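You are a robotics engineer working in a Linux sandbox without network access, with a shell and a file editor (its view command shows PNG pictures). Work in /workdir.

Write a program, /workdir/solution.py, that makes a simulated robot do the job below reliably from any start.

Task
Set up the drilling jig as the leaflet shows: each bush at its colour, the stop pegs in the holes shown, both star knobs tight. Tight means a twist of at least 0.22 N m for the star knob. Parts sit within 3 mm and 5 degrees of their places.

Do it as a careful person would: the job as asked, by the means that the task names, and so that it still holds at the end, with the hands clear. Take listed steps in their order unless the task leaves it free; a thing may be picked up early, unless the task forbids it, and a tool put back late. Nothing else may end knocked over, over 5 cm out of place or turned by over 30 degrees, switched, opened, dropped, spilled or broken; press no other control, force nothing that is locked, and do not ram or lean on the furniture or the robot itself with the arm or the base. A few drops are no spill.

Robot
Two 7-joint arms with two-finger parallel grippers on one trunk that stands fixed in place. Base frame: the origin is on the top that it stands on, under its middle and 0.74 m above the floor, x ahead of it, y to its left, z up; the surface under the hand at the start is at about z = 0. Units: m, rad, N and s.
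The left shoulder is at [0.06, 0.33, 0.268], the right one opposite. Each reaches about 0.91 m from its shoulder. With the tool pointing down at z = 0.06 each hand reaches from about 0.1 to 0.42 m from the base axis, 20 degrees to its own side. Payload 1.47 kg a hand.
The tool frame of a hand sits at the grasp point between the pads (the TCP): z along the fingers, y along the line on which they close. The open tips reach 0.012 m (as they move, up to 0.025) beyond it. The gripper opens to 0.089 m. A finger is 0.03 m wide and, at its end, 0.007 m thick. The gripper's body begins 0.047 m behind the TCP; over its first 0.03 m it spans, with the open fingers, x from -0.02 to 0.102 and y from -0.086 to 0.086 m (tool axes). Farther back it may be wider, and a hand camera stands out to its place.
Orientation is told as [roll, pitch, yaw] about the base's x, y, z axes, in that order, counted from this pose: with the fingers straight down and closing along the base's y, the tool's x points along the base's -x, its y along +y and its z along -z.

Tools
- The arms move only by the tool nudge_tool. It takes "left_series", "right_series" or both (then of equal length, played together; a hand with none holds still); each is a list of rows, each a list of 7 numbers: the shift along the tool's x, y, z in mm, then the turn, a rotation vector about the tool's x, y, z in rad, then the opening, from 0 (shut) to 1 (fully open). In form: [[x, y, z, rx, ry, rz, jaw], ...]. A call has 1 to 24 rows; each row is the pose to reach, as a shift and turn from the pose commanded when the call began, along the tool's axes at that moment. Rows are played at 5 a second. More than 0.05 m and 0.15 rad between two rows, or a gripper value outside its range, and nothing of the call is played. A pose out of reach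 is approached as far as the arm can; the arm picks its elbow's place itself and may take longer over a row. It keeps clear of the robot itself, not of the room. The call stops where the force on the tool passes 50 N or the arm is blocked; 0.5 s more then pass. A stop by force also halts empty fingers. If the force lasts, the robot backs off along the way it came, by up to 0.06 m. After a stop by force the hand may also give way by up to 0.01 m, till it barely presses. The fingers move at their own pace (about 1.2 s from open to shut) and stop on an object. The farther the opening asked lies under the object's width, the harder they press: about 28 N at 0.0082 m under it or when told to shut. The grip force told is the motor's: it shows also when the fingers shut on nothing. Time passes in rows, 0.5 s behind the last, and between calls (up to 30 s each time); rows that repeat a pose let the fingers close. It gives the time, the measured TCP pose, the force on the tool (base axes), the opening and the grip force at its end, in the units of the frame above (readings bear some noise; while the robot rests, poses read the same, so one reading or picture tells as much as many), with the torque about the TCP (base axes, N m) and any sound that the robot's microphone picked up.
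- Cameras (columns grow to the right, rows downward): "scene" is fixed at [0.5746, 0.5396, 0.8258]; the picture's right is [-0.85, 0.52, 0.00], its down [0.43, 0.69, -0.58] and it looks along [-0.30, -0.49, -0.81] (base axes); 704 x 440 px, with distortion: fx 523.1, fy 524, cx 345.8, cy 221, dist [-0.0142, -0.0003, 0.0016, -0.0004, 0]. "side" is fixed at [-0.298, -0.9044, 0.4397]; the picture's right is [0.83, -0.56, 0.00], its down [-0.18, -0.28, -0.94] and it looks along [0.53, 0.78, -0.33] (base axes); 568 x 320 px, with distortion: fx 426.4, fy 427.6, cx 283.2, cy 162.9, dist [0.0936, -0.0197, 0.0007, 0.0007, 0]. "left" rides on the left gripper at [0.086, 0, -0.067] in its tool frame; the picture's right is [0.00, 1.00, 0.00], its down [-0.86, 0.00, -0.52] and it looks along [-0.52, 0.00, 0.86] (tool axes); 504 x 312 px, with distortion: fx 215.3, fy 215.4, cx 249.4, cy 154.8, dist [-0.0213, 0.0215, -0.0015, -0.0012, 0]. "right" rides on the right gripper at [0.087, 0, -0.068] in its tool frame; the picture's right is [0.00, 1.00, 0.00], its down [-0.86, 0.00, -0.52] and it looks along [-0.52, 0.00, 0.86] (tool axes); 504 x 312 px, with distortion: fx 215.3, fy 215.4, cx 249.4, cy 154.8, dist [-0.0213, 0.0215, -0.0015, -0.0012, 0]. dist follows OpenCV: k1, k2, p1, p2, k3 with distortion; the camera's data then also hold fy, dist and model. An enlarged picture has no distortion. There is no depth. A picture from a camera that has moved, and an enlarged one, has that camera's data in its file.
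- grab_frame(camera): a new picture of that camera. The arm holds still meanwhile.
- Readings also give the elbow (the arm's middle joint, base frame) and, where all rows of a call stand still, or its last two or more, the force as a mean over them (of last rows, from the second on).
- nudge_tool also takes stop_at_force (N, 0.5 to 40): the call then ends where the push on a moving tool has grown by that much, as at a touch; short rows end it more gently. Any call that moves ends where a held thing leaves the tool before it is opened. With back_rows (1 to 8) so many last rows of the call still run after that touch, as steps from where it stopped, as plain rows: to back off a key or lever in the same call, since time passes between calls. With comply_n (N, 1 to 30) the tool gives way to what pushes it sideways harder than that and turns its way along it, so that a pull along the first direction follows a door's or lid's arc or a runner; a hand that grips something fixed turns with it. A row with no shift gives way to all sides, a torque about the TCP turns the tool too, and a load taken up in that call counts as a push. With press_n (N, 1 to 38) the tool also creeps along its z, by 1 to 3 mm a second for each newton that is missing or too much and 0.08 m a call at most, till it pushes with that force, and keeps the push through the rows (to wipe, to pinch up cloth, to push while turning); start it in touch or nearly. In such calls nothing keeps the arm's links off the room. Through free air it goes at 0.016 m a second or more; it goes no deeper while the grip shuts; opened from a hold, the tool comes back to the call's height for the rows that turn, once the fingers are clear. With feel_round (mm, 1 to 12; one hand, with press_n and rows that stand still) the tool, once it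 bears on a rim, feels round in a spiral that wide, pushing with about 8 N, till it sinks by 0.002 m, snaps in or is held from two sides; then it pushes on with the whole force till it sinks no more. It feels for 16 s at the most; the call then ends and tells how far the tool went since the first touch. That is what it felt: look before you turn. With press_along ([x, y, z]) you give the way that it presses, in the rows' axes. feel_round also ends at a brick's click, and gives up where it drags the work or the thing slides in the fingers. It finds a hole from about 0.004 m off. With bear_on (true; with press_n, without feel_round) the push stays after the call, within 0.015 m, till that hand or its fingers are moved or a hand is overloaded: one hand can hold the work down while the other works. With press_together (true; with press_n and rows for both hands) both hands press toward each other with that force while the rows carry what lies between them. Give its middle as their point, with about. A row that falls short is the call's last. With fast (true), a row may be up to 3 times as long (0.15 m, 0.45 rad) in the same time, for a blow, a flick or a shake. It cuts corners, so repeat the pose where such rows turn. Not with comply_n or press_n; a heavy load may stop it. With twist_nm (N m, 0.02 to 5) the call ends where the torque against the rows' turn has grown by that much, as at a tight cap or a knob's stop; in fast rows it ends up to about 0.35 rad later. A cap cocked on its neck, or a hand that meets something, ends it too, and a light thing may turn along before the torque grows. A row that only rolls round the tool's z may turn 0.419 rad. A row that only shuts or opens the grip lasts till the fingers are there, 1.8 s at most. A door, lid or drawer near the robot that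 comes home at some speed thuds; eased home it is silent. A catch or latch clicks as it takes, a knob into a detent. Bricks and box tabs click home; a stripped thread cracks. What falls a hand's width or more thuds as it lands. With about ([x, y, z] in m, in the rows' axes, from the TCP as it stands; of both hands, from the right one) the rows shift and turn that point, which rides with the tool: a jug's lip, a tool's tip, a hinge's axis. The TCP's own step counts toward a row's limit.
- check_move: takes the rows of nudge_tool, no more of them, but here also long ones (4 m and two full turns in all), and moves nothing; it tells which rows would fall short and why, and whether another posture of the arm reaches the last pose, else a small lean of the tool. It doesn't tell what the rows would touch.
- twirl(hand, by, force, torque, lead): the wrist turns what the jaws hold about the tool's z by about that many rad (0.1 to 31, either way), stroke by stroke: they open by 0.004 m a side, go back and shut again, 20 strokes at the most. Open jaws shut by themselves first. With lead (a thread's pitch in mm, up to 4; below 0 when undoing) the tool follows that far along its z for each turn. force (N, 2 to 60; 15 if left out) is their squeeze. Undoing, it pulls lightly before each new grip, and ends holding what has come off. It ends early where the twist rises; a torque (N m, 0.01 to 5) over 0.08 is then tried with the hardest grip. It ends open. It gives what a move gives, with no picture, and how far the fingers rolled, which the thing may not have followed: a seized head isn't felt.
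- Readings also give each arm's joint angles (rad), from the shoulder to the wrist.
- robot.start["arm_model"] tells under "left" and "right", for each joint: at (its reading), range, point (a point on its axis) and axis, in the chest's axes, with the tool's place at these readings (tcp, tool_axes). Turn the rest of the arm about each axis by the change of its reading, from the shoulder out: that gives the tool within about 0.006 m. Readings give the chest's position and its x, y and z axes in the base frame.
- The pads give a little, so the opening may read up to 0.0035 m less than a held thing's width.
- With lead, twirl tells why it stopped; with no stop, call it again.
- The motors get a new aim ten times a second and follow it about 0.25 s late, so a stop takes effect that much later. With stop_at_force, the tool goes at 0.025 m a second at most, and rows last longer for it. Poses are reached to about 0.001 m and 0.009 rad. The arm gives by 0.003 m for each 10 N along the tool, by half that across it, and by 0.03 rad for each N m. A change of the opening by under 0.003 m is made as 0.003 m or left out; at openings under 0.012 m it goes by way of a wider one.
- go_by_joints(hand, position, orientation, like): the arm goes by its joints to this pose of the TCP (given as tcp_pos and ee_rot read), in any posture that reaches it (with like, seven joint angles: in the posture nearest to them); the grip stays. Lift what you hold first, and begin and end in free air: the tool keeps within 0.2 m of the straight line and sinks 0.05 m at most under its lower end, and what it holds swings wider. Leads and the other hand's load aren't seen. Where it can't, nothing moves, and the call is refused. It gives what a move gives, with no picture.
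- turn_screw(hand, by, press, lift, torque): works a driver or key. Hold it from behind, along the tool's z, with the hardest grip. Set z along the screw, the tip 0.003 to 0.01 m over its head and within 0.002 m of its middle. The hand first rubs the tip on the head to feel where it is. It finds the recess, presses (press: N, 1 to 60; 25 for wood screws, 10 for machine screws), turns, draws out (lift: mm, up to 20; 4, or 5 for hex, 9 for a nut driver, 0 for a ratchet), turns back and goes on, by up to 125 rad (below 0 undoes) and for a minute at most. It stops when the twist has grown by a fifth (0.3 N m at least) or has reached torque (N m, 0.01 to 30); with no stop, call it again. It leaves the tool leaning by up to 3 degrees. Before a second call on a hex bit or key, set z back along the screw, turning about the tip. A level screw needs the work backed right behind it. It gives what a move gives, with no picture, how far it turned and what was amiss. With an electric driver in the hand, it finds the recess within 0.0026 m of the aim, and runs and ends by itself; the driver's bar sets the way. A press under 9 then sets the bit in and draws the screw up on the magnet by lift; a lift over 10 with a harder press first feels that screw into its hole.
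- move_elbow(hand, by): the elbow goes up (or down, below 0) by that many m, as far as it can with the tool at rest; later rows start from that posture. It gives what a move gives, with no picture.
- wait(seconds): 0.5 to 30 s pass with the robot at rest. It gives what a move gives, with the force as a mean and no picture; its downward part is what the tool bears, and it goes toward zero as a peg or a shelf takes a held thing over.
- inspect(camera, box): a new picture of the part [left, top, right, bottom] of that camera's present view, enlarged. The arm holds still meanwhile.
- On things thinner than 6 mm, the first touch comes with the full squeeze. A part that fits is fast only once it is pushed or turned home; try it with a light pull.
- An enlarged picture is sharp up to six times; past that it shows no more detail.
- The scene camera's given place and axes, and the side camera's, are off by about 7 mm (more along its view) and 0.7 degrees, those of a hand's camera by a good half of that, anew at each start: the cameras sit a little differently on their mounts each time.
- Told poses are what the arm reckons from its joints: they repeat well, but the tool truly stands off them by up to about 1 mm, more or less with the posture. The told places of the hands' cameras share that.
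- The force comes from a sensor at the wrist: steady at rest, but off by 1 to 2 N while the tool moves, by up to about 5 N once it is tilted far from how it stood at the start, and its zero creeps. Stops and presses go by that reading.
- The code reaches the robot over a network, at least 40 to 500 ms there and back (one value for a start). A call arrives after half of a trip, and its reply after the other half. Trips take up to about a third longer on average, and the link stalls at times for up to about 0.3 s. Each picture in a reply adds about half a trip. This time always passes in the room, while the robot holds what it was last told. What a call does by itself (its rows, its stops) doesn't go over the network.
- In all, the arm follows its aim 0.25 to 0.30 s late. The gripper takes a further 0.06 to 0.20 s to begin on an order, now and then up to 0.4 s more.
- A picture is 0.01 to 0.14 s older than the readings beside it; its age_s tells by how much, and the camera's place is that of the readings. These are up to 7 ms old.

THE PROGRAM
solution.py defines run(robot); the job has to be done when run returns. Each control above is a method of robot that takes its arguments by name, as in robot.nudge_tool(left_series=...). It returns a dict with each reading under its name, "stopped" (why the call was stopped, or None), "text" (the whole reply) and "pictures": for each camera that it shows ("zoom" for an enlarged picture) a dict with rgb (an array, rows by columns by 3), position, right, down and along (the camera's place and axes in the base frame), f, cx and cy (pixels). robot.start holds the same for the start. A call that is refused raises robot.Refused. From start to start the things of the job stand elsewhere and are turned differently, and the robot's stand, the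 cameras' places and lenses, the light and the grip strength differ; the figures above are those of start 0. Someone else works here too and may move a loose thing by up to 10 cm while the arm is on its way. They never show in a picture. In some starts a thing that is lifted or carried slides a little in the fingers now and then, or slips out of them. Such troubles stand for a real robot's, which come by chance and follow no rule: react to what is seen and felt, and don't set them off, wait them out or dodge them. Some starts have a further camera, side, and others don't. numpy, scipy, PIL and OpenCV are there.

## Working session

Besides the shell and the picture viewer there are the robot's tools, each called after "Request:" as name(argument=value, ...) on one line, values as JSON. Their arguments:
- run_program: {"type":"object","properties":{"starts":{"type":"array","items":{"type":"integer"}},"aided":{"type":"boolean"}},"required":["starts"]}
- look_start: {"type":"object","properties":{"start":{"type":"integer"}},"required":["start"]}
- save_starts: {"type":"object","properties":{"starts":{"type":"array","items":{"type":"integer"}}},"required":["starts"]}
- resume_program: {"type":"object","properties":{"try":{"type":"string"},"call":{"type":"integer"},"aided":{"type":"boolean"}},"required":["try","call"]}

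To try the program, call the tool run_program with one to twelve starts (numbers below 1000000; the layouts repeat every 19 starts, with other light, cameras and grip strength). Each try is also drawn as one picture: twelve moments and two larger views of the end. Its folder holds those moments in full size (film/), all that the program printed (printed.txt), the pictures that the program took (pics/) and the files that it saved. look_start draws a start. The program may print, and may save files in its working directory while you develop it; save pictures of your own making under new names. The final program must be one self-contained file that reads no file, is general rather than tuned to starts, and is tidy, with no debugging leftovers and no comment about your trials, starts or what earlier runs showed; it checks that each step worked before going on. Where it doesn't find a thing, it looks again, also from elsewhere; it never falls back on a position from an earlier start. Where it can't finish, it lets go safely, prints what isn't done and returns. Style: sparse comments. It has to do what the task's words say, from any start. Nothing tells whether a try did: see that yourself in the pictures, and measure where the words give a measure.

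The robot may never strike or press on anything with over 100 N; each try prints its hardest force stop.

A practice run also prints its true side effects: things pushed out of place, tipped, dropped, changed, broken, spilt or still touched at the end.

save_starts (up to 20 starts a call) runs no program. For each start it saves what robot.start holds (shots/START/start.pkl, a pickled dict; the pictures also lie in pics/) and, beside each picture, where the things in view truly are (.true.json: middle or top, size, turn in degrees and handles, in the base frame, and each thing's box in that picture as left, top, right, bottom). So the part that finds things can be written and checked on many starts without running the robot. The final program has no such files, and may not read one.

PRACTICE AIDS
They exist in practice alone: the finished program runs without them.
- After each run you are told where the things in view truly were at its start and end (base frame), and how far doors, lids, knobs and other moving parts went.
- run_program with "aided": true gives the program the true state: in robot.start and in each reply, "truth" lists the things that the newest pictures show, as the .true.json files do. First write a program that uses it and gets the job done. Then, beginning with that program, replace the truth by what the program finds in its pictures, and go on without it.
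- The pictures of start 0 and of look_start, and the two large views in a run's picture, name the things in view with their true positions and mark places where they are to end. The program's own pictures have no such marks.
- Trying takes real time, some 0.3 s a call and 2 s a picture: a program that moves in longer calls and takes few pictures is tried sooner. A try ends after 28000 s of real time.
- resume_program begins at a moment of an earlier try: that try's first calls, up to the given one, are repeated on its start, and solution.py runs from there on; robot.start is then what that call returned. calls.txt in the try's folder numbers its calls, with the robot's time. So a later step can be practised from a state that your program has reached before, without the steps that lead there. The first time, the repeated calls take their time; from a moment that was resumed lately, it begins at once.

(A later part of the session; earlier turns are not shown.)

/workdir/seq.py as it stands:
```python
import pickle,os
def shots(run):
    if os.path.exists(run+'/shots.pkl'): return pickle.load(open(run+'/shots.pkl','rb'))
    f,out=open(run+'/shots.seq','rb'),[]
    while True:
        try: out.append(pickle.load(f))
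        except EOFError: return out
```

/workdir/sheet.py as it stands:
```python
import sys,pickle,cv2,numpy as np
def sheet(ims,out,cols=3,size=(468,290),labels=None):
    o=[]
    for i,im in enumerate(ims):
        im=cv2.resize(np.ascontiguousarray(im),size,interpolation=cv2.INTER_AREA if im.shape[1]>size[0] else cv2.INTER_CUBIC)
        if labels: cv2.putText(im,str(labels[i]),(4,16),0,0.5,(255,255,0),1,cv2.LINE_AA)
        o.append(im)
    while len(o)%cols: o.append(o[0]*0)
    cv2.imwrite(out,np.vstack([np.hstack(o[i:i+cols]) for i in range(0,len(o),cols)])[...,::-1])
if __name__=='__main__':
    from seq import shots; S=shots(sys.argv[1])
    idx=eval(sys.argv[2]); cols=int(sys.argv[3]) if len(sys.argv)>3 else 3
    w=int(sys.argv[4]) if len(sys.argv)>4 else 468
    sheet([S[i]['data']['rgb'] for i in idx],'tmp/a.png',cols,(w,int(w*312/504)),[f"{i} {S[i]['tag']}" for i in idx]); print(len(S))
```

```bash
cd /workdir; cat src/54_fitter.py src/60_job.py; cat exp/trace.py; cat mk edit.py
```

```text
# ---------------------------------------------------------------- putting parts in their seats

PITCH, TIGHT, STROKE = 1.25, 0.4, 2.4
PUSH_FITS = ('peg', *BORES)
SEATED = 2.2 * MM


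class Fitter(Hands):
    """Brings a held part to its seat, which is told in the frame of the part that it goes on."""

    def bring(self, arm, base, seat):
        """Takes the part over its seat. Returns the seat as seen from there; None if this grasp won't do."""
        room, thing = self.room, arm.held
        for _ in range(3):
            for _, T, _ in itertools.islice(self.planner.seats(arm, thing, inv(arm.grasp), arm.width, base.T @ seat), 5):
                T = shifted(T, -Z * EARLY.get(thing.kind, 0) * MM)
                at = T @ inv(arm.grasp)
                if room.travel(arm, shifted(at, Z * (ENTRIES[thing.kind] * MM + 0.045))) and arm.reaches([at]):
                    break
            else:
                return None
            if not self.has_slid(arm):
                return self.sighted(arm, base, arm.look(cube(T[:3, 3], 0.045))) @ inv(base.T) @ T
        return None

    def sighted(self, arm, base, view):
        """The base's pose as this arm's camera has it."""
        T = arm.plate if base is self.room.plate else base.T
        screens = self.room.low([base]) + (arm.held.solids(view.tool @ arm.grasp) if arm.held else [])
        seen, score = fit([view], base.shape, T, (1, 1, 0.3, 0, 0, 0.3), 1.5 * MM, screens)
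        log('base', round(score, 2), (seen - T)[:3, 3] * 1e3, round(np.degrees(yaw_of(seen) - yaw_of(T)), 2))
        return seen if score > 0.45 else T

    def push(self, arm, floor, most, zero, step=MM):
        """Goes down, giving way sideways, till the tool is down to floor or pushes with most. Returns its height."""
        for _ in range(50):
            force, height = arm.force - zero, arm.T[2, 3]
            if force[2] > most or height < floor or (arm.held and arm.is_empty):
                break
            if np.abs(force).max() < 1 and height > floor + 3 * MM:
                if not arm.follow([shifted(arm.aim, Z * (floor + MM - arm.aim[2, 3]))], step=2 * MM, stop_at_force=3):
                    continue
                arm.nudge([arm.aim] * 2)
                force = arm.force - zero
            side = 0.25 * MM * force[:2] * (np.linalg.norm(force[:2]) > 0.6)
            if arm.nudge([shifted(arm.aim, [*side, -step])] * 2)['stopped']:
                break
        return arm.T[2, 3]

    def relax(self, arm):
        arm.nudge([pose(arm.T[:3, 3], arm.aim[:3, :3])] * 2)

    def insert(self, arm, goal):
        """Lowers the part into its seat and lets go."""
        thing = arm.held
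        kind, at, entry = thing.kind, goal @ inv(arm.grasp), ENTRIES[thing.kind] * MM
        level, tight = at[2, 3], kind in PUSH_FITS
        arm.follow([shifted(at, Z * (entry + 0.04))])
        if arm.follow([shifted(at, Z * (entry + 0.003))], step=0.01, stop_at_force=4):
            raise Trouble(f'the {thing.name} met something over its seat')
        arm.nudge([arm.aim] * 2)
        zero = arm.force
        if kind == 'knob':
            self.start_thread(arm, shifted(at, Z * entry), zero)
            return self.screw_down(arm, goal)
        floor = level + (entry - 6 * MM if tight else -MM)
        allowed = entry - 3.5 * MM if tight else max(EARLY.get(kind, 0) + 1, 2) * MM
        above = self.push(arm, floor, 6, zero) - level
        log('>> probe', kind, (arm.T - at)[:3, 3] * 1e3, 'depth', round((entry - above) * 1e3, 1), 'tool x', at[:2, 0])
        for on_rim in (above > (entry - 1.5 * MM if tight else allowed), True):
            if on_rim and not arm.is_empty:
                arm.nudge([arm.aim] * 4, press_n=8, feel_round=3 if tight else 4, press_along=(arm.aim[:3, :3].T @ -Z).tolist())
                arm.aim = pose(arm.T[:3, 3], arm.aim[:3, :3])
                above = arm.T[2, 3] - level
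            if above < entry - 1.2 * MM and (tight or above > allowed):
                above = self.push(arm, floor, 14, zero) - level
            self.relax(arm)
            log('>> in', kind, (arm.T - at)[:3, 3] * 1e3, round(above * 1e3, 1), 'x err', round((arm.T - at)[:2, 3] @ unit(at[:2, 0]) * 1e3, 2), 'y err', round((arm.T - at)[:2, 3] @ unit(at[:2, 1]) * 1e3, 2))
            if above <= allowed and not arm.is_empty:
                return self.let_go(arm, goal)
        raise Trouble(f'the {thing.name} did not find its way in')

    def start_thread(self, arm, at, zero):
        """Sets the knob on the stud's end, turns it a little and tries with a light pull whether the thread has taken."""
        for x, y in ((0, 0), (1.3, 0), (-1.3, 0), (0, 1.3), (0, -1.3)):
            if arm.follow([at @ pose(np.array([x, y, -3]) * MM)], stop_at_force=6) or arm.is_empty:
                break
            self.push(arm, at[2, 3] - 3 * MM, 4, zero)
            log('>> probe knob', (arm.T - at)[:3, 3] * 1e3, 'x err', round((arm.T - at)[:2, 3] @ unit(at[:2, 0]) * 1e3, 2), 'y err', round((arm.T - at)[:2, 3] @ unit(at[:2, 1]) * 1e3, 2))
            arm.follow([arm.aim @ arm.grasp @ flat_pose(0, 0, 0, -a) @ inv(arm.grasp) for a in np.linspace(0.1, 0.8, 8)],
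                       twist_nm=TIGHT)
            self.relax(arm)
            if arm.follow([backed(arm.aim, 0.006)], step=MM, stop_at_force=4) and not arm.is_empty:
                return self.relax(arm)
        raise Trouble('the knob did not take the thread')

    def screw_down(self, arm, goal):
        """Turns the knob down its stud until two tries in a row meet the full twist, and lets go."""
        knob, stops = arm.held, 0
        try:
            for _ in range(8):
                arm.set_gap(0.05)
                back = np.clip(arm.chain.spin * arm.q[6] + STROKE / 2, -3, 3)
                arm.follow([pose([*goal[:2, 3], arm.aim[2, 3]], tool_down(yaw_of(arm.aim) + np.pi + back))])
                reply = arm.call('twirl', hand=arm.side, by=5 * STROKE, force=20, torque=TIGHT, lead=PITCH)
                arm.aim = arm.T
                log('>> twirl', reply['stopped'], reply.get('fingers rolled'), (arm.T @ arm.grasp - goal)[:3, 3] * 1e3)
                stops = (stops if reply['fingers rolled'] < 0.5 else 0) + 1 if 'torque asked' in reply['text'] else 0
                if stops == 2:
                    knob.tight = True
                    return
                if (arm.T @ arm.grasp)[2, 3] < goal[2, 3] - 4 * MM:
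                    break
            raise Trouble('the knob did not become tight')
        finally:
            arm.width = 0.04
            self.let_go(arm, pose(goal[:3, 3], turn(Z * yaw_of(arm.T @ arm.grasp))))

    def tighten(self, knob, goal):
        """Takes hold of a knob that sits on its stud, and screws it down."""
        grip = GRIPS['knob'][0]
        ways = [(cost, arm, T, gap) for arm in self.room.arms for cost, T, gap in self.planner.picks(arm, knob, grip)]
        for _, arm, T, gap in sorted(ways, key=lambda way: way[0])[:6]:
            if self.room.travel(arm, backed(T @ grip.T, 0.06)) and arm.reaches([T @ grip.T]):
                arm.set_gap(gap)
                knob.T = T
                self.close_on(arm, knob, T @ grip.T, grip.width, gap)
                return self.screw_down(arm, goal)
        raise Trouble('the knob cannot be reached on its stud')

    def press_home(self, thing, goal):
        """Pushes on a part's top with the fingertips. Returns the arm, and how high over its seat the part ends."""
        gap, ways = 0.011 * (thing.kind in ('riser', 'washer')), []
        for lean, arm in itertools.product((0.0, -0.15, 0.15), self.room.arms):
            R = tool_down(0, lean)
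            tool = pose(Z * thing.shape.hull[:, 2].max() - R @ [np.sign(lean) * -0.016, 0, tip_reach(gap)], R)
            stands = self.planner.stands(arm, variants(thing.kind, shifted(goal, Z * 2 * MM)), tool, (gap,), thing)
            ways += [(cost + 8 * abs(lean) + sum(between(arm.T, T @ tool)), arm, shifted(T, -Z * 2 * MM) @ tool)
                     for cost, T, _ in itertools.islice(stands, 12 if not lean else 2)]
        for _, arm, at in sorted(ways, key=lambda way: way[0])[:5]:
            high = max(thing.T[2, 3] - goal[2, 3], 0)
            if self.room.travel(arm, shifted(at, Z * (high + 0.04))) and arm.reaches([at]):
                arm.set_gap(gap)
                zero = arm.force
                arm.follow([shifted(at, Z * (high + 0.003))], step=0.006, stop_at_force=3)
                above = self.push(arm, at[2, 3] - 0.003, 36 if thing.kind in PUSH_FITS else 15, zero, 2 * MM) - at[2, 3]
                log('>> pressed', thing.kind, round(above * 1e3, 1), (arm.T - at)[:3, 3] * 1e3)
                self.relax(arm)
                arm.follow([shifted(arm.aim, Z * hover_for(thing))], step=0.02)
                arm.set_gap(0.05)
                return arm, above
        raise Trouble(f'the {thing.name} cannot be pressed home')

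    def find_in_seat(self, arm, thing, base, goal):
        """Looks whether the part is upright in or over its seat, and brings its pose up to date. Returns its height or None."""
        kind, entry = thing.kind, ENTRIES[thing.kind] * MM
        middle = apply(goal, thing.shape.middle)
        for aside in (None, 0.0, 2.0)[arm is None:]:
            arm = arm if aside is None else self.eyes.come_close(middle, thing.shape.radius, aside)
            if arm is None:
                continue
            view = arm.look(cube(middle + Z * entry / 4, thing.shape.radius + 0.012 + entry / 4))
            seat = self.sighted(arm, base, view) @ inv(base.T) @ goal
            play = 0.5 if thing.shape.radius > 0.05 else 0.15
            slack = (play, play, 3, 2, 2, {'knob': 10, 'riser': 8}.get(kind, 0 if kind in ROUND else 1))
            yaws = {'knob': (0, 0.35, 0.7), 'riser': (0, 0.3, -0.3)}.get(kind, (0,))
            fits = [fit([view], thing.shape, seat @ flat_pose(0, 0, z, yaw), slack, 3 * MM, self.room.low([thing]))
                    for z in np.arange(0, entry + MM, max(0.004, entry / 8)) for yaw in yaws]
            T, score = max(fits, key=lambda f: f[1] - 3 * abs(f[0][2, 3] - seat[2, 3]))
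            log('>> seen', kind, round(score, 2), round(painted(view, thing.shape, T)[0], 2), (T - seat)[:3, 3] * 1e3, round(np.degrees(tilt_of(T)), 1), round(np.degrees(yaw_of(inv(seat) @ T)), 1))
            if score > (0.25 if kind == 'washer' else 0.4) and tilt_of(T) < np.radians(7):
                thing.T = flat_pose(*T[:2, 3], goal[2, 3] + T[2, 3] - seat[2, 3], yaw_of(T))
                return T[2, 3] - seat[2, 3]
        return None

    def settle(self, arm, thing, base, goal):
        """Sees that a part is in its seat, and presses or screws it home where that is needed."""
        pressed = False
        for _ in range(4):
            height = self.find_in_seat(arm, thing, base, goal)
            if height is None or (thing.kind == 'riser' and abs(wrap(yaw_of(inv(goal) @ thing.T), np.pi / 2)) > 0.06):
                return False
            if thing.kind == 'knob':
                if thing.tight:
                    return height < SEATED
                self.tighten(thing, goal)
                arm = None
            elif pressed or (abs(height) < SEATED and thing.kind not in PUSH_FITS):
                thing.T[2, 3] = goal[2, 3]
                return True
            else:
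                arm, above = self.press_home(thing, goal)
                pressed = abs(above) < SEATED
        return False
# ---------------------------------------------------------------- the job

ATTEMPTS = 14


class Job:
    def __init__(self, robot):
        self.room = Room(robot)
        self.eyes = Eyes(self.room)
        self.hands = Fitter(self.room, self.eyes)
        self.lost_at = self.at_hand = None
        self.left_to_do = ['everything']

    def look_round(self):
        """Finds the jig and the parts and reads the leaflet. Returns the steps: (kind, kind of its base, seat in mm)."""
        room, eyes = self.room, self.eyes
        for arm in room.arms:
            arm.follow([shifted(arm.T, Z * max(0.0, 0.37 - arm.T[2, 3]))])
        for arm in room.arms:
            room.park(arm)
        eyes.find_plate()
        eyes.find_leaflet()
        for arm in room.arms[::-1]:
            eyes.learn_camera(arm)
        eyes.find_leaflet()
        pegs = eyes.read_leaflet()
        eyes.take_stock()
        log('STOCK', pegs, eyes.missing()); compare(room, room.arms[0].robot.start)
        if not room.all_of('bar'):
            raise Trouble('the guide bar was not found')
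        steps = [('fence', 'plate', (32, 0, 5))] + [('riser', 'plate', (*stud, PLATE_TOP)) for stud in STUDS]
        steps += [('bar', 'plate', (10, 0, 48))] + [('washer', 'plate', (*stud, BAR_TOP)) for stud in STUDS]
        steps += [('knob', 'plate', (*stud, BAR_TOP + 2.5)) for stud in STUDS]
        steps += [(colour, 'bar', (*hole, 0.5)) for colour, hole in zip(room.all_of('bar')[0].marks, BUSH_HOLES)]
        return steps + [('peg', 'plate', (*hole, 4)) for hole in pegs]

    def loose(self, kind, goal, failures):
        """A part of this kind that is not in the jig yet."""
        room = self.room
        for afresh in (False, True):
            if afresh:
                room.things = [t for t in room.things if t.fitted or t is room.plate]
            if kind in self.eyes.missing():
                self.eyes.take_stock(self.lost_at)
            things = [t for t in room.all_of(kind) if not t.fitted]
            if things:
                return sorted(things, key=lambda t: np.linalg.norm(t.middle - goal[:3, 3]))[failures // 5 % len(things)]
        raise Missing(f'a {NAMES[kind]} was not found')

    def holder(self):
        return next((arm for arm in self.room.arms if arm.held), None)

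    def advance(self, kind, base, seat, failures):
        """Takes a step as far as it goes in one go. True once the part sits in its place."""
        hands, goal, arm = self.hands, base.T @ seat, self.holder()
        regrip = arm is not None and failures % 3 == 0
        if arm is None:
            thing = self.at_hand
            if thing and np.linalg.norm((thing.T - goal)[:2, 3]) < 0.015 and hands.settle(None, thing, base, goal):
                return True
            if thing and thing.doubtful:
                self.room.things.remove(thing)
                self.lost_at, self.at_hand = thing.middle, None
            self.at_hand = self.loose(kind, goal, failures)
            arm = hands.pick(self.at_hand, goal, 0.25 * max(failures - 1, 0))
            if arm is None:
                return False
        if lean_of(arm.grasp) > 1.1 and not regrip:
            arm = hands.hand_over(arm)
        seen = None if regrip else hands.bring(arm, base, seat)
        if seen is None:
            hands.set_down(arm, goal)
            return False
        hands.insert(arm, seen)
        if not hands.settle(arm, self.at_hand, base, goal):
            self.at_hand.tight = False
            raise Trouble(f'the {NAMES[kind]} does not sit in its place')
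        return True

    def recover(self):
        """Draws the hands back. A part that will not come along is let go."""
        for arm in self.room.arms:
            arm.call('wait', seconds=0.7)
            if arm.T[2, 3] < 0.16:
                self.hands.relax(arm)
                up = shifted(arm.aim, Z * 0.075)
                if arm.follow([up], step=0.01, stop_at_force=25) and not (arm.held and arm.is_empty):
                    self.hands.relax(arm)
                    self.drop_hold(arm)
                    arm.set_gap(arm.gap + 0.008)
                    arm.follow([up], step=0.01, stop_at_force=10)
            if arm.held and arm.is_empty:
                self.drop_hold(arm)
        if self.at_hand and not self.holder():
            self.at_hand.doubtful = True

    def drop_hold(self, arm):
        if arm.held:
            arm.held.T, arm.held = arm.T @ arm.grasp, None

    def do(self, kind, base_kind, place):
        base, seat, failures = self.room.all_of(base_kind)[0], pose(np.array(place) * MM), 0
        self.at_hand = None
        for attempt in range(ATTEMPTS):
            log('STEP', kind, place, attempt)
            try:
                if self.advance(kind, base, seat, failures):
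                    self.at_hand.fitted = True
                    return
            except Missing:
                raise
            except Trouble as trouble:
                print(f'Trying again: {trouble}.'); log('TROUBLE', trouble)
                failures += 1
                self.recover()
        raise Trouble(f'the {NAMES[kind]} could not be put in its place')

    def work(self):
        steps = self.look_round()
        for done, step in enumerate(steps):
            self.left_to_do = [NAMES[kind] for kind, _, _ in steps[done:]]
            self.do(*step)
        self.left_to_do = []

    def clear_hands(self):
        for arm in self.room.arms:
            if arm.held:
                self.hands.set_down(arm)
            self.room.park(arm)


def run(robot):
    job = Job(robot)
    for part in (job.work, job.clear_hands):
        try:
            part()
        except Trouble as trouble:
            print(f'Stopped: {trouble}.'); log('STOPPED', trouble)
    print('Not done: ' + ', '.join(job.left_to_do) if job.left_to_do else 'The jig is set up.')
import pickle, time, re
np.set_printoptions(precision=3, suppress=True, linewidth=220)
LOG = open('log.txt', 'a'); SHOTS = []; T0 = time.time(); NCALL = [0]
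def log(*a):
    print(re.sub(r'np.float64\(([^)]*)\)', r'\1', ' '.join(map(str, a))), file=LOG, flush=True)
_call = Arm.call
def call(self, name, **kw):
    t = time.time()
    try:
        r = _call(self, name, **kw)
    except Trouble as e:
        log('   !! refused', name, e); raise
    NCALL[0] += 1
    opts = {k: v for k, v in kw.items() if not k.endswith('series') and k not in ('position', 'orientation', 'like', 'hand', 'camera', 'press_along')}
    head = f'   #{NCALL[0]} {self.side[0]} {name} {time.time() - t:.1f}s'
    if name == 'check_move':
        if 'fall short' in r['text']: log(head, r['text'][17:200])
    elif name not in ('inspect', 'grab_frame'):
        known = ('time_s', 'left_', 'right_', 'chest', 'left joints', 'right joints')
        extra = ' | '.join(l for l in r['text'].split('\n') if not l.startswith(known + ('head pan', 'stops so far'))).replace('; the commanded pose is now the measured one', ' [=meas]').replace("; the commanded pose now lies on the row's line, as far along as the tool got", ' [line]').replace('the force on the tool changed by as much as was asked', 'touch').replace('it sank and bears again, or is held from two sides', 'sank')
        log(head, f"t={r.get('time_s')}", len(kw.get(self.side + '_series', [])), opts or '', 'p', self.T[:3, 3] * 1e3, 'F', self.force, 'gap %.1f' % (self.gap * 1e3), *(('q', self.q.round(2)) if name == 'go_by_joints' or 'twist_nm' in kw or 'reach' in extra else ()), extra)
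    return r
Arm.call = call
_look = Arm.look
def look(self, *a, **k):
    v = _look(self, *a, **k)
    import sys
    f = sys._getframe(1)
    SHOTS.append(dict(tag=f'{f.f_back.f_code.co_name}.{f.f_code.co_name}', call=NCALL[0], hand=self.side, data=dict(rgb=v.rgb, position=v.told[:3, 3], right=v.told[:3, 0], down=v.told[:3, 1], along=v.told[:3, 2], f=v.f[0], fy=v.f[1], cx=v.centre[0], cy=v.centre[1], dist=v.dist),
                      T={self.side: v.tool}, gap={self.side: self.gap}, mount=self.mount.copy(), truth=self.state.get('truth'), hue=self.hue))
    pickle.dump(SHOTS[-1], open('shots.seq', 'ab')); del SHOTS[-1]['data']
    log(f'   #{NCALL[0]} {self.side[0]} picture {len(SHOTS) - 1} {SHOTS[-1]["tag"]} zoom {v.f[0] / 215.3:.1f}')
    return v
Arm.look = look
def save_shots():
    pickle.dump(ERR, open('err.pkl', 'wb')); log('real time', time.time() - T0, 'cpu', time.process_time())

_aimed = Arm.aimed_at
def aimed_at(self, T, reply):
    if not reply['stopped']: ERR.append((NCALL[0], self.side, (T[:3, 3] - self.aim[:3, 3]) * 1e3, (self.T[:3, 3] - T[:3, 3]) * 1e3, np.degrees(turn_of(self.T[:3, :3] @ T[:3, :3].T))))
    _aimed(self, T, reply)
ERR = []; Arm.aimed_at = aimed_at
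def importable():
    import sys, types
    M = types.ModuleType(Arm.__module__); M.__dict__.update(globals()); sys.modules[Arm.__module__] = M
def checkpoint(obj, arms):
    importable()
    keep = [a.robot for a in arms]
    for a in arms: a.robot = None
    pickle.dump(obj, open(f'check_{NCALL[0]}.pkl', 'wb'))
    for a, r in zip(arms, keep): a.robot = r
    log('CHECKPOINT', NCALL[0])

TNAMES = {'pinned fence': ('fence', 18.5), 'riser block': ('riser', 15), 'guide bar': ('bar', 7), 'wide washer': ('washer', 1.25), 'star knob': ('knob', 12.5), 'brass stop peg': ('peg', 16), 'bush holder': ('holder', 11), **{c + ' drill bush': (c, 13.25) for c in BORES}}
def compare(room, start):
    seen = {(t['name'], tuple(t['centre'])): t for tr in [start.get('truth')] + [s['truth'] for s in SHOTS] for t in tr or []}
    for th in room.things:
        c = [(np.linalg.norm(d), d * 1e3, t['tilt']) for t in seen.values() if TNAMES.get(t['name'], (0,))[0] == th.kind for d in [apply(th.T, [0, 0, TNAMES[t['name']][1] * MM]) - t['centre']]]
        if c:
            b = min(c, key=lambda x: x[0]); log('CMP', 'BAD' if b[0] > 0.003 or abs(b[2] - np.degrees(tilt_of(th.T))) > 5 else 'ok ', th.kind, round(th.score, 2), b[1], b[2], round(np.degrees(tilt_of(th.T))))
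    log('CMP leaflet', [(t['centre'], t['yaw']) for t in seen.values() if t['name'] == 'leaflet'])

_run = run
def run(robot):
    try:
        _run(robot)
    finally:
        save_shots()
#!/bin/bash
cd /workdir
python3 - "$@" <<'PY'
import sys,glob
parts=[open(f).read().strip('\n') for f in sorted(glob.glob('src/*.py'))]
open('lib.py','w').write('\n\n\n'.join(parts)+'\n')
parts+=[open(f).read().strip('\n') for f in sys.argv[1:]]
open('solution.py','w').write('\n\n\n'.join(parts)+'\n')
PY
python3 -m py_compile solution.py && wc -l solution.py
def sub(f,*pairs):
    s=open(f).read()
    for a,b in zip(pairs[::2],pairs[1::2]):
        assert s.count(a)==1,(f,a,s.count(a))
        s=s.replace(a,b)
    open(f,'w').write(s)
```

```bash
cd /workdir; grep -v '^   #\|tried\|candidates' runs/021_start150/log.txt | cut -c1-260 | tail -60; cat runs/021_start150/printed.txt | tail -20; ls runs/021_start150
```

```text
CMP ok  peg 0.72 [0.193 0.099 0.   ] 0 0
CMP ok  peg 0.8 [ 0.241 -0.214  0.   ] 0 0
CMP leaflet [([0.609, 0.101, 0.133], -91.0)]
STEP fence (32, 0, 5) 0
plans fence 0 
TROUBLE no grip on the fence can be reached
STEP fence (32, 0, 5) 1
FOUND fence 0.78 [490.058 -53.691   9.366] tilt 90 yaw -93
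plans fence 0 
TROUBLE no grip on the fence can be reached
STEP fence (32, 0, 5) 2
FOUND fence 0.76 [490.006 -53.882   9.175] tilt 90 yaw 97
plans fence 0 
TROUBLE no grip on the fence can be reached
STEP fence (32, 0, 5) 3
FOUND fence 0.76 [490.188 -53.856   9.285] tilt 90 yaw 101
plans fence 0 
TROUBLE no grip on the fence can be reached
STEP fence (32, 0, 5) 4
FOUND fence 0.77 [490.419 -53.571   9.34 ] tilt 90 yaw 97
plans fence 0 
TROUBLE no grip on the fence can be reached
STEP fence (32, 0, 5) 5
FOUND fence 0.76 [490.301 -53.483   9.448] tilt 90 yaw 96
plans fence 0 
TROUBLE no grip on the fence can be reached
STEP fence (32, 0, 5) 6
FOUND fence 0.77 [490.318 -53.735   9.292] tilt 90 yaw 96
plans fence 0 
TROUBLE no grip on the fence can be reached
STEP fence (32, 0, 5) 7
FOUND fence 0.76 [490.068 -53.577   9.174] tilt 90 yaw 98
plans fence 0 
TROUBLE no grip on the fence can be reached
STEP fence (32, 0, 5) 8
FOUND fence 0.76 [490.191 -53.745   9.381] tilt 90 yaw 97
plans fence 0 
TROUBLE no grip on the fence can be reached
STEP fence (32, 0, 5) 9
FOUND fence 0.77 [489.969 -53.739   9.192] tilt 90 yaw -89
plans fence 0 
TROUBLE no grip on the fence can be reached
STEP fence (32, 0, 5) 10
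FOUND fence 0.76 [490.095 -53.806   9.399] tilt 90 yaw 97
plans fence 0 
TROUBLE no grip on the fence can be reached
STEP fence (32, 0, 5) 11
FOUND fence 0.77 [490.31  -53.689   9.128] tilt 90 yaw -84
plans fence 0 
TROUBLE no grip on the fence can be reached
STEP fence (32, 0, 5) 12
FOUND fence 0.76 [490.088 -53.758   9.198] tilt 90 yaw -179
plans fence 0 
TROUBLE no grip on the fence can be reached
STEP fence (32, 0, 5) 13
FOUND fence 0.76 [490.347 -53.69    9.453] tilt 90 yaw 95
plans fence 0 
TROUBLE no grip on the fence can be reached
STOPPED the fence could not be put in its place
real time 427.81662821769714 cpu 79.781600444
Trying again: no grip on the fence can be reached.
Trying again: no grip on the fence can be reached.
Trying again: no grip on the fence can be reached.
Trying again: no grip on the fence can be reached.
Trying again: no grip on the fence can be reached.
Trying again: no grip on the fence can be reached.
Trying again: no grip on the fence can be reached.
Trying again: no grip on the fence can be reached.
Trying again: no grip on the fence can be reached.
Trying again: no grip on the fence can be reached.
Trying again: no grip on the fence can be reached.
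Trying again: no grip on the fence can be reached.
Trying again: no grip on the fence can be reached.
Trying again: no grip on the fence can be reached.
Stopped: the fence could not be put in its place.
Not done: fence, riser block, riser block, guide bar, washer, washer, star knob, star knob, red bush, yellow bush, green bush, blue bush, stop peg, stop peg
calls.txt
err.pkl
film
film.png
log.txt
pics
printed.txt
shots.seq
solution.py
```

```bash
cd /workdir; grep -v '^   #\|tried\|candidates' runs/021_start136/log.txt | cut -c1-260 | tail -70; cat t21.py; cat dv.py; cat t29.py; cat t24.py
```

```text
FOUND peg 0.7 [506.317  88.419  10.904] tilt 90 yaw 82
plans peg 160 0.38 r g0.23 lean0.00 gap36 r0.227 tw0.2 | 0.59 r g0.40 lean0.00 gap36 r0.235 tw-0.1 | 0.25 r g0.00 lean0.00 gap36 r0.235 tw0.2
again peg 0.88 [-0.279  0.022  0.   ] 0.0
hold peg 0.73 0.89 [-0.104  0.121 -0.005] [-0.082 -0.001 -0.044]
held peg 0.85 [-0.022  0.002 -0.006] [-0.093  0.271 -0.   ] across 0.02 along 0.01
base 0.93 [ 0.152 -0.025 -0.152] 0.03
>> probe peg [ 0.335 -0.366  6.985] depth 7.0 tool x [0.71  0.705]
>> in peg [ 0.235 -0.266  7.185] 7.0 x err -0.02 y err 0.35
base 0.94 [ 0.074  0.124 -0.092] 0.02
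>> seen peg 0.74 0.96 [-0.124  0.271  0.96 ] 1.0 0.0
>> pressed peg -0.2 [ 0.267  0.744 -0.159]
base 0.92 [ 0.397  0.172 -0.08 ] 0.01
>> seen peg 0.64 0.95 [-0.297  0.085  1.187] 0.9 0.0
STEP peg (-42, -40, 4) 0
plans peg 0 
TROUBLE no grip on the stop peg can be reached
STEP peg (-42, -40, 4) 1
FOUND peg 0.66 [505.92   88.263  10.963] tilt 90 yaw -97
plans peg 0 
TROUBLE no grip on the stop peg can be reached
STEP peg (-42, -40, 4) 2
FOUND peg 0.74 [506.421  88.411  10.974] tilt 89 yaw 83
plans peg 0 
TROUBLE no grip on the stop peg can be reached
STEP peg (-42, -40, 4) 3
FOUND peg 0.75 [506.388  88.507  10.939] tilt 89 yaw 83
plans peg 0 
TROUBLE no grip on the stop peg can be reached
STEP peg (-42, -40, 4) 4
FOUND peg 0.72 [506.41   88.461  10.943] tilt 89 yaw 83
plans peg 0 
TROUBLE no grip on the stop peg can be reached
STEP peg (-42, -40, 4) 5
FOUND peg 0.7 [506.187  88.614  10.935] tilt 90 yaw -96
plans peg 0 
TROUBLE no grip on the stop peg can be reached
STEP peg (-42, -40, 4) 6
FOUND peg 0.74 [506.483  88.384  10.946] tilt 89 yaw 83
plans peg 0 
TROUBLE no grip on the stop peg can be reached
STEP peg (-42, -40, 4) 7
FOUND peg 0.72 [506.334  88.577  10.946] tilt 89 yaw 83
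plans peg 0 
TROUBLE no grip on the stop peg can be reached
STEP peg (-42, -40, 4) 8
FOUND peg 0.69 [505.999  88.581  10.91 ] tilt 90 yaw 82
plans peg 0 
TROUBLE no grip on the stop peg can be reached
STEP peg (-42, -40, 4) 9
FOUND peg 0.71 [506.311  88.547  10.956] tilt 91 yaw -97
plans peg 0 
TROUBLE no grip on the stop peg can be reached
STEP peg (-42, -40, 4) 10
FOUND peg 0.74 [506.329  88.572  10.939] tilt 89 yaw 83
plans peg 0 
TROUBLE no grip on the stop peg can be reached
STEP peg (-42, -40, 4) 11
FOUND peg 0.71 [506.318  88.653  10.938] tilt 90 yaw -96
plans peg 0 
TROUBLE no grip on the stop peg can be reached
STEP peg (-42, -40, 4) 12
FOUND peg 0.74 [506.502  88.374  10.946] tilt 89 yaw 83
plans peg 0 
TROUBLE no grip on the stop peg can be reached
STEP peg (-42, -40, 4) 13
FOUND peg 0.71 [506.154  88.536  10.931] tilt 90 yaw -92
plans peg 0 
TROUBLE no grip on the stop peg can be reached
STOPPED the stop peg could not be put in its place
real time 2587.373519182205 cpu 142.501185341
from t16 import *
from t18 import truth_all
lib.compare=lambda *a:None
G={'fence':(32,0,5),'riser':(10,100,18),'bar':(10,0,48),'washer':(10,100,62),'knob':(10,100,64.5),'peg':(-42,80,4),**dict.fromkeys(BORES,(10,54,48.5))}
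def make(st):
    room=Room(types.SimpleNamespace(start=pickle.load(open(f'shots/{st}/start.pkl','rb')))); E=Eyes(room); TR=truth_all(st)
    t=[t for t in TR if t['name']=='leaflet'][0]; room.leaflet=flat_pose(*t['centre'][:2],0,np.radians(t['yaw']+90))@pose((-.0965,0,0))
    room.plate=Thing('plate',flat_pose(min(.355,max(.255,t['centre'][0]-.26)),t['centre'][1],0)); room.things.append(room.plate)
    for t in TR:
        if t['name'] in TNAMES and t['tilt']<5: E.note(true_thing(TNAMES[t['name']][0],t))
    return room,E,TR
if __name__=='__main__':
  for st in map(int,sys.argv[1:]):
    lib.log=lambda *a:None
    room,E,TR=make(st); P=Planner(room); pl=room.plate.T; print('==',st,pl[:2,3])
    for th in room.things[1:]:
        if th.kind=='holder': continue
        msg=[]; lib.log=lambda *a:msg.append(a)
        t=time.time(); goal=pl@pose(np.array(G[th.kind])*MM); pp=P.plans(th,goal,0); dt=time.time()-t
        if not pp or pp[0][1].cost>0.01 or dt>1.5: print('  ',th.kind,(th.middle*1e3).round(),'%.1fs'%dt,len(pp),msg[0][3].split('|')[0])
from lib import *
import lib,sys
from seq import shots
from sheet import sheet
np.set_printoptions(precision=2,suppress=True,legacy='1.25',linewidth=200)
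lib.log=lambda *a:None
_C={}
def view_of(run,i):
    if run not in _C: _C.clear(); _C[run]=shots('runs/'+run)
    s=_C[run][i]; v=View(s['data'],s['mount'],s['hue']); v.tool=s['T'][s['hand']]; v.screens=[x.moved(v.tool) for x in finger_solids(s['gap'][s['hand']])]; v.truth=s['truth']; v.hand=s['hand']; v.tag=s['tag']; return v
def overlay(v,shape,T,k=3,screens=(),pad=25):
    p,px,n,d=visible_edges(v,shape,T,screens)
    c=v.project(apply(T,shape.hull)); lo=np.maximum(c.min(0)-pad,0).astype(int); hi=np.minimum(c.max(0)+pad,[v.width,v.height]).astype(int)
    im=cv2.resize(np.ascontiguousarray(v.rgb[lo[1]:hi[1],lo[0]:hi[0]]),None,fx=k,fy=k,interpolation=cv2.INTER_CUBIC)
    im=np.clip(255*(im/255.)**0.6,0,255).astype(np.uint8)
    for q in px: cv2.circle(im,tuple(((q-lo+0.5)*k).astype(int).tolist()),1,(0,255,255),-1)
    return im
from dv import *
ims=[]
for i in (88,89,90,94,103,132):
    v=view_of('021_start147',i)
    best=max((judge([v],'knob',shifted(r,[0.1327,-0.2096,0]),0.002) for r in RESTS['knob'][1]),key=lambda f:f[1])
    print(i,best[1],painted(v,SHAPES['knob'],best[0]),best[0][:3,3]*1e3); ims.append(overlay(v,SHAPES['knob'],best[0],4))
for r,i in (('021_start139',38),('021_start143',41)): ims.append(view_of(r,i).rgb)
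sheet(ims,'tmp/a.png',4,(380,380))
from lib import *
import pickle,sys
from sheet import sheet
np.set_printoptions(precision=2,suppress=True,legacy='1.25')
SS={r:pickle.load(open(f'runs/018_start{r}/shots.pkl','rb')) for r in ('99','97')}
def star2(r,l,z,n=72):
    a=np.arange(n)*2*np.pi/n; q=r+l*np.cos(6*a)
    return outline(np.column_stack([q*np.cos(a),q*np.sin(a),np.full(n,z)]),99)
def peg(d): return Shape('brass',[rod(10,(15.5,31.7)),rod(6.5,(0.5,14))],[ring(d['rt'],d['zt'],n=48),ring(d['rl'],d['zl'],n=48),ring(d['rb'],d['zb'],n=36)])
def knob(d): return Shape('black',[rod(16,(12.2,24.9)),rod(7,(0.5,12))],[ring(d['r1'],25,dark=-1),ring(d['r2'],25,dark=1),star2(d['rs'],d['ls'],25),star2(d['ro'],d['lo'],d['zo'])])
def bush(d): return Shape('red',[rod(10.2,(14,26.4)),rod(6.5,(0.5,14))],[ring(d['rt'],26.5,n=48),ring(d['rl'],d['zl'],n=48),ring(d['rb'],d['zb'],n=36)])
jobs={'peg':(peg,dict(rt=11,zt=32,rl=10.6,zl=14.6,rb=7.6,zb=0.5),[('99',i) for i in (127,128,134,135,136,146)]+[('97',i) for i in (205,206,211,212)]),
'knob':(knob,dict(r1=8.1,r2=4.25,rs=16.7,ls=1.83,ro=18,lo=2,zo=12.5),[('99',i) for i in (87,88,94,95)]+[('97',i) for i in (90,91,95,96)]),
'red':(bush,dict(rt=10.5,rl=11,zl=13.7,rb=7.6,zb=0.5),[('99',i) for i in (103,104,109,110,115,116,121,122)]+[('97',i) for i in (100,101,106,107)])}
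kind=sys.argv[1]; make,dims,lst=jobs[kind]; keys=list(dims); d0=np.array([dims[k] for k in keys],float)
V=[]
for r,i in lst:
    s=SS[r][i]; v=View(s['data'],s['mount'],s['hue']); tool=s['T'][s['hand']]
    v.screens=[b.moved(tool) for b in finger_solids(s['gap'][s['hand']]+0.0012)]
    T,_=fit([v],SHAPES[kind],tool@inv(GRIPS[kind][0].T),(2,3,0.1,0.1,0.1,4*(kind=='knob')),3*MM,axes=tool[:3,:3]); V.append((v,T,tool))
x=np.zeros(len(keys)+6*len(V)); pw=np.r_[np.full(len(keys),0.5),np.tile([0.5,0.5,4,3,3,0.3],len(V))]
def st(x):
    sh=make(dict(zip(keys,d0+x[:len(keys)])))
    return sh,[moved_by(T,np.kron(np.eye(2),tool[:3,:3])@(x[len(keys)+6*i:][:6]*[1e-3,1e-3,1e-3,.0175,.0175,.0175]),sh.middle) for i,(v,T,tool) in enumerate(V)]
for reach in (7,4,2.5,2):
    sh,Ts=st(x); obs=[]
    for (v,_,_),T in zip(V,Ts):
        p,u,n,dk=visible_edges(v,sh,T); idx=np.array([np.argmin(np.abs(sh.edges[:,:3]-a).sum(1)) for a in p])
        o,w=match_edges(v,u,n,dk,reach); obs.append((v,idx,u+o[:,None]*n,n,w))
    def res(x):
        sh,Ts=st(x)
        return np.concatenate([((v.project(apply(T,sh.edges[i,:3]))-u)*n).sum(1)*w for (v,i,u,n,w),T in zip(obs,Ts)]+[x*pw])
    x=least_squares(res,x,loss='soft_l1',f_scale=reach/5,max_nfev=10).x
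sh,Ts=st(x); print(dict(zip(keys,(d0+x[:len(keys)]).round(2))))
ims=[]
for (v,_,tool),T in zip(V,Ts):
    print((apply(inv(tool)@T,sh.middle)-apply(inv(GRIPS[kind][0].T),sh.middle))*1e3,np.degrees(turn_of((inv(tool)@T@GRIPS[kind][0].T)[:3,:3])))
    pts,px,n,d=visible_edges(v,sh,T); off,w=match_edges(v,px,n,d,2.0)
    c=v.project(apply(T,SHAPES[kind].middle)); half=1.3*SHAPES[kind].radius*scale_at(v,T[:3,3]); k=180/half
    M=np.array([[k,0,180-k*c[0]],[0,k,190-k*c[1]]]); im=cv2.warpAffine(v.rgb,M,(360,360),flags=cv2.INTER_CUBIC); im=(255*(im/255.)**0.55).astype(np.uint8)
    for p,o,ww in zip(px,off,w):
        q=M@[*p,1]; h=ww*np.exp(-0.5*o*o); cv2.circle(im,(int(q[0]*16),int(q[1]*16)),18,(int(255*(1-h)),int(255*h),0),-1,cv2.LINE_AA,4)
    ims.append(im)
cv2.imwrite(f'tmp/{kind}.png',np.hstack([ims[i] for i in (0,1,-2,-1)])[...,::-1])
```

View /workdir/runs/021_start150/film.png

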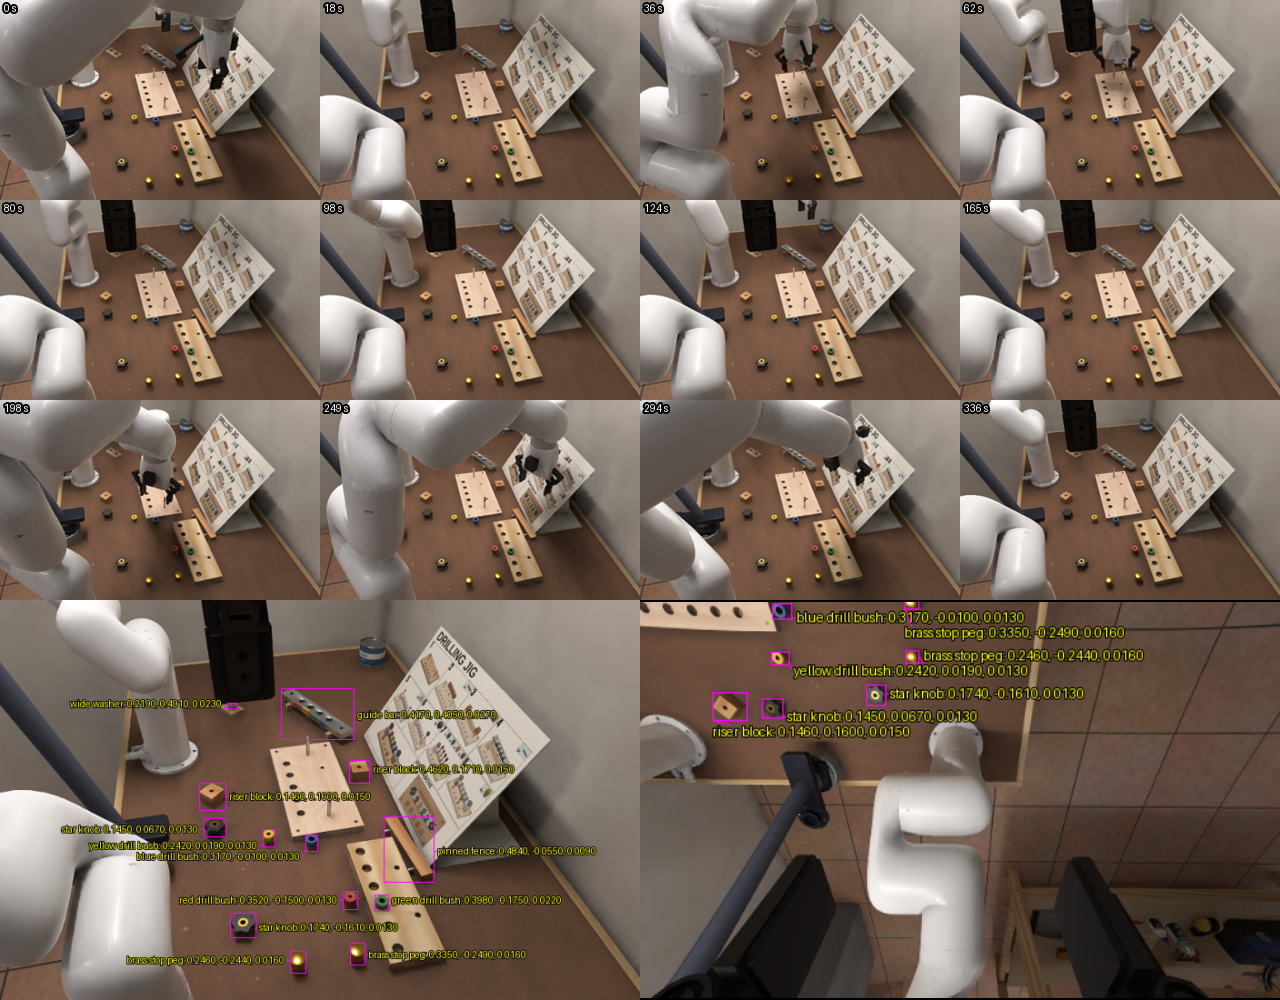

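```bash
cd /workdir; grep -v '^   #\|tried\|candidates' runs/021_start150/log.txt | cut -c1-200 | head -40; grep -n 'picture' runs/021_start150/log.txt | head -70 | awk '{print $5,$6,$7}' | tr '\n' ';'; ls runs/021_start150/film
```

```text
leaflet [ 0.611  0.088 -0.005] -89.65334253564312 0.5326768157880039
aligned right [ 0.39   0.358 -0.422] [ 0.564 -0.194 -0.144]
calibrated right 8 [5.039 0.933 7.237] [ 0.206 -0.106 -0.437] [355.046 150.038   0.   ] 0.046628998424566546 0.1500068053535577
aligned left [ 0.77  -0.22  -0.015] [0.666 0.421 0.088]
calibrated left 8 [3.675 1.23  1.45 ] [-0.508  0.161  0.031] [355.344 150.047   0.   ] -0.041229149696565826 0.22944371018876042
leaflet [ 0.611  0.099 -0.005] -91.00202358474584 0.5568711156571615
plan 0.993378788271356 [2.714 3.402 5.664] [-0.721 -0.211 -0.225 -0.723 -0.221]
FOUND holder 0.91 [ 422.208 -154.823   11.   ] tilt 0 yaw 0
marks ('red', 'yellow', 'green', 'blue') 0.46
FOUND bar 0.9 [417.702 406.264  27.   ] tilt 0 yaw 26
FOUND washer 0.85 [219.083 490.946  23.25 ] tilt 0 yaw 0
FOUND washer 0.84 [194.132 531.921  23.25 ] tilt 0 yaw 0
FOUND fence 0.76 [490.2   -53.687   9.415] tilt 90 yaw 95
FOUND riser 0.81 [461.618 171.547  15.   ] tilt 0 yaw 86
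FOUND riser 0.73 [146.443 160.053  15.   ] tilt 0 yaw 41
FOUND knob 0.9 [ 173.675 -161.576   19.   ] tilt 0 yaw -15
FOUND knob 0.7 [145.513  67.399  19.   ] tilt 0 yaw 47
FOUND red 0.9 [ 351.77 -150.35   20.2 ] tilt 0 yaw 0
FOUND yellow 0.84 [241.633  19.234  20.2  ] tilt 0 yaw 0
FOUND green 0.89 [ 397.903 -175.339   28.7  ] tilt 0 yaw 0
FOUND blue 0.88 [316.942 -10.651  20.2  ] tilt 0 yaw 0
FOUND peg 0.72 [ 246.193 -243.901   22.95 ] tilt 0 yaw 0
FOUND peg 0.8 [ 335.241 -249.214   22.95 ] tilt 0 yaw 0
STOCK [(-42, 80), (-42, -40)] []
CMP ok  holder 0.91 [0.208 0.177 0.   ] 0 0
CMP ok  bar 0.9 [0.702 1.264 0.   ] 0 0
CMP ok  washer 0.85 [ 0.083 -0.054  0.25 ] 0 0
CMP ok  washer 0.84 [ 0.132 -0.079  0.25 ] 0 0
CMP ok  fence 0.76 [-0.261  0.61   0.415] 90 90
CMP ok  riser 0.81 [-0.382  0.547  0.   ] 0 0
CMP ok  riser 0.73 [0.443 0.053 0.   ] 0 0
CMP ok  knob 0.9 [-0.325 -0.576 -0.5  ] 0 0
CMP ok  knob 0.7 [ 0.513  0.399 -0.5  ] 0 0
CMP ok  red 0.9 [-0.23 -0.35  0.25] 0 0
CMP ok  yellow 0.84 [-0.367  0.234  0.25 ] 0 0
CMP ok  green 0.89 [-0.097 -0.339 -0.25 ] 0 0
CMP ok  blue 0.88 [-0.058 -0.651  0.25 ] 0 0
CMP ok  peg 0.72 [0.193 0.099 0.   ] 0 0
CMP ok  peg 0.8 [ 0.241 -0.214  0.   ] 0 0
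CMP leaflet [([0.609, 0.101, 0.133], -91.0)]
0 find_plate.overview zoom;1 find_leaflet.overview zoom;2 learn_camera.overview zoom;3 look_round.learn_camera zoom;4 look_round.learn_camera zoom;5 look_round.learn_camera zoom;6 look_round.learn_camera zoom;7 look_round.learn_camera zoom;8 look_round.learn_camera zoom;9 look_round.learn_camera zoom;10 look_round.learn_camera zoom;11 learn_camera.overview zoom;12 look_round.learn_camera zoom;13 look_round.learn_camera zoom;14 look_round.learn_camera zoom;15 look_round.learn_camera zoom;16 look_round.learn_camera zoom;17 look_round.learn_camera zoom;18 look_round.learn_camera zoom;19 look_round.learn_camera zoom;20 find_leaflet.overview zoom;21 look_round.read_leaflet zoom;22 glance.overview zoom;23 glance.overview zoom;24 glance.overview zoom;25 glance.overview zoom;26 glance.overview zoom;27 glance.overview zoom;28 glance.overview zoom;29 glance.overview zoom;30 pursue.examine zoom;31 pursue.examine zoom;32 pursue.examine zoom;33 pursue.examine zoom;34 pursue.examine zoom;35 pursue.examine zoom;36 pursue.examine zoom;37 pursue.examine zoom;38 pursue.examine zoom;39 pursue.examine zoom;40 pursue.examine zoom;41 pursue.examine zoom;42 pursue.examine zoom;43 pursue.examine zoom;44 pursue.examine zoom;45 glance.overview zoom;46 pursue.examine zoom;47 glance.overview zoom;48 pursue.examine zoom;49 glance.overview zoom;50 pursue.examine zoom;51 glance.overview zoom;52 pursue.examine zoom;53 glance.overview zoom;54 pursue.examine zoom;55 glance.overview zoom;56 pursue.examine zoom;57 glance.overview zoom;58 pursue.examine zoom;59 glance.overview zoom;60 pursue.examine zoom;61 glance.overview zoom;62 pursue.examine zoom;63 glance.overview zoom;64 pursue.examine zoom;65 glance.overview zoom;66 pursue.examine zoom;67 glance.overview zoom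;68 pursue.examine zoom;69 glance.overview zoom;00_0s.png
01_18s.png
02_36s.png
03_62s.png
04_80s.png
05_98s.png
06_124s.png
07_165s.png
08_198s.png
09_249s.png
10_294s.png
11_336s.png
```

```bash
cd /workdir; python3 sheet.py runs/021_start150 "[20,34,45,46]" 2 700
```

```text
71
```

View /workdir/tmp/a.png

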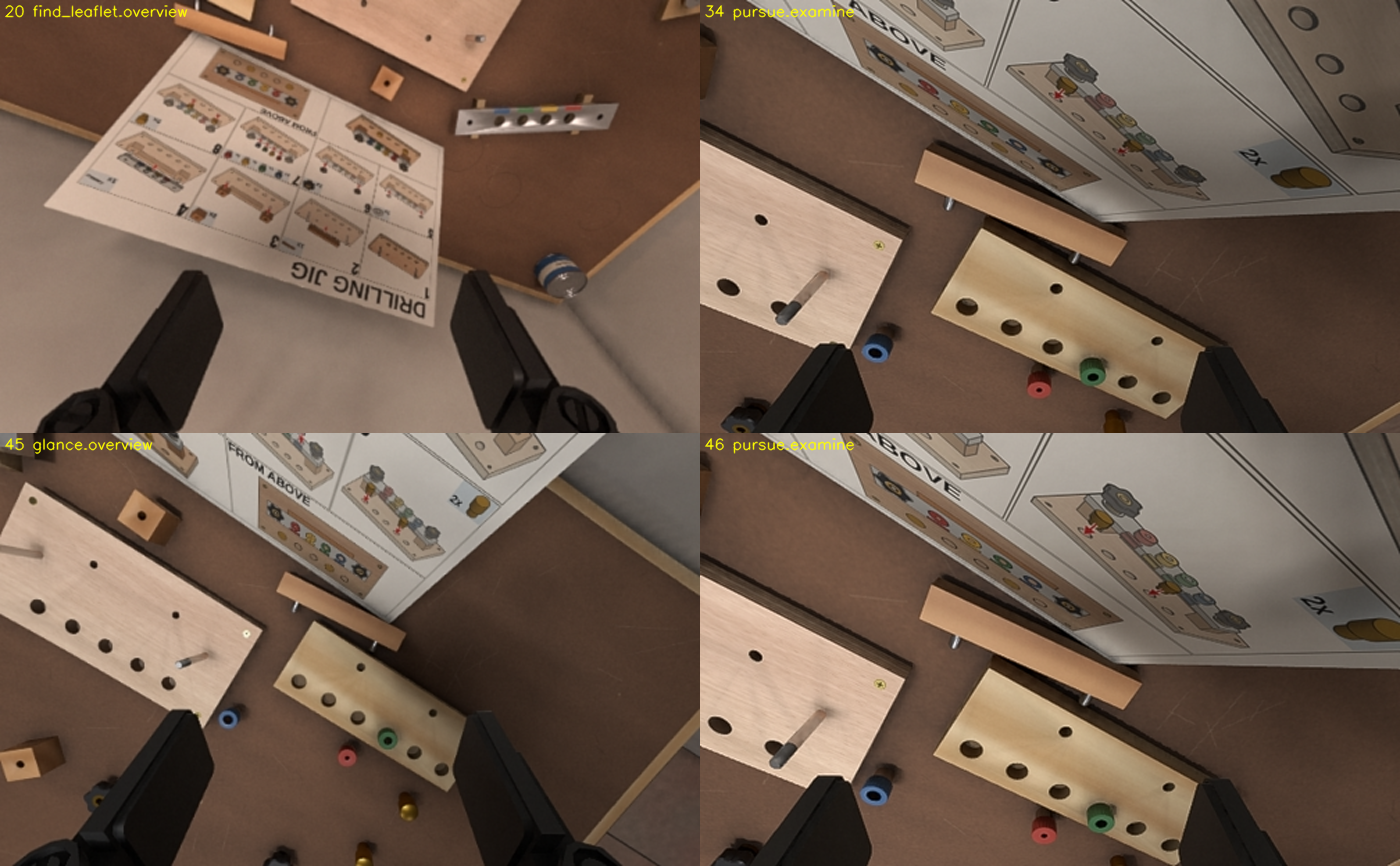

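```bash
cd /workdir; grep -n 'TROUBLE\|STOCK\|calibrated\|^leaflet' runs/021_start136/log.txt | head -12; awk '/STEP riser \(10, 100, 18\) 0/,/STEP riser \(10, -100, 18\) 0/' runs/021_start136/log.txt | grep -v tried | cut -c1-230 | head -60
```

```text
11:leaflet [ 0.608 -0.007 -0.005] -93.27646831641856 0.5956524563968297
32:calibrated right 8 [-1.544 -4.152  1.062] [ 0.304  0.061 -0.031] [354.791  50.349   0.   ] -0.006475739920573455 0.21439740869598306
53:calibrated left 8 [0.43  0.272 2.942] [-0.368 -0.312 -0.203] [354.49   51.445   0.   ] 0.25589543788657443 0.21016904791054913
56:leaflet [ 0.613 -0.008 -0.005] -93.19050770596564 0.5646946103495227
238:STOCK [(-42, 80), (-42, -40)] []
310:TROUBLE the fingers met something on their way to the riser block
649:TROUBLE the red bush could not be lifted
960:TROUBLE the right arm was stopped on its way: stopped (right hand): the held thing left the tool; the commanded pose is now the measured one
988:TROUBLE no grip on the stop peg can be reached
1033:TROUBLE no grip on the stop peg can be reached
1061:TROUBLE no grip on the stop peg can be reached
1106:TROUBLE no grip on the stop peg can be reached
```

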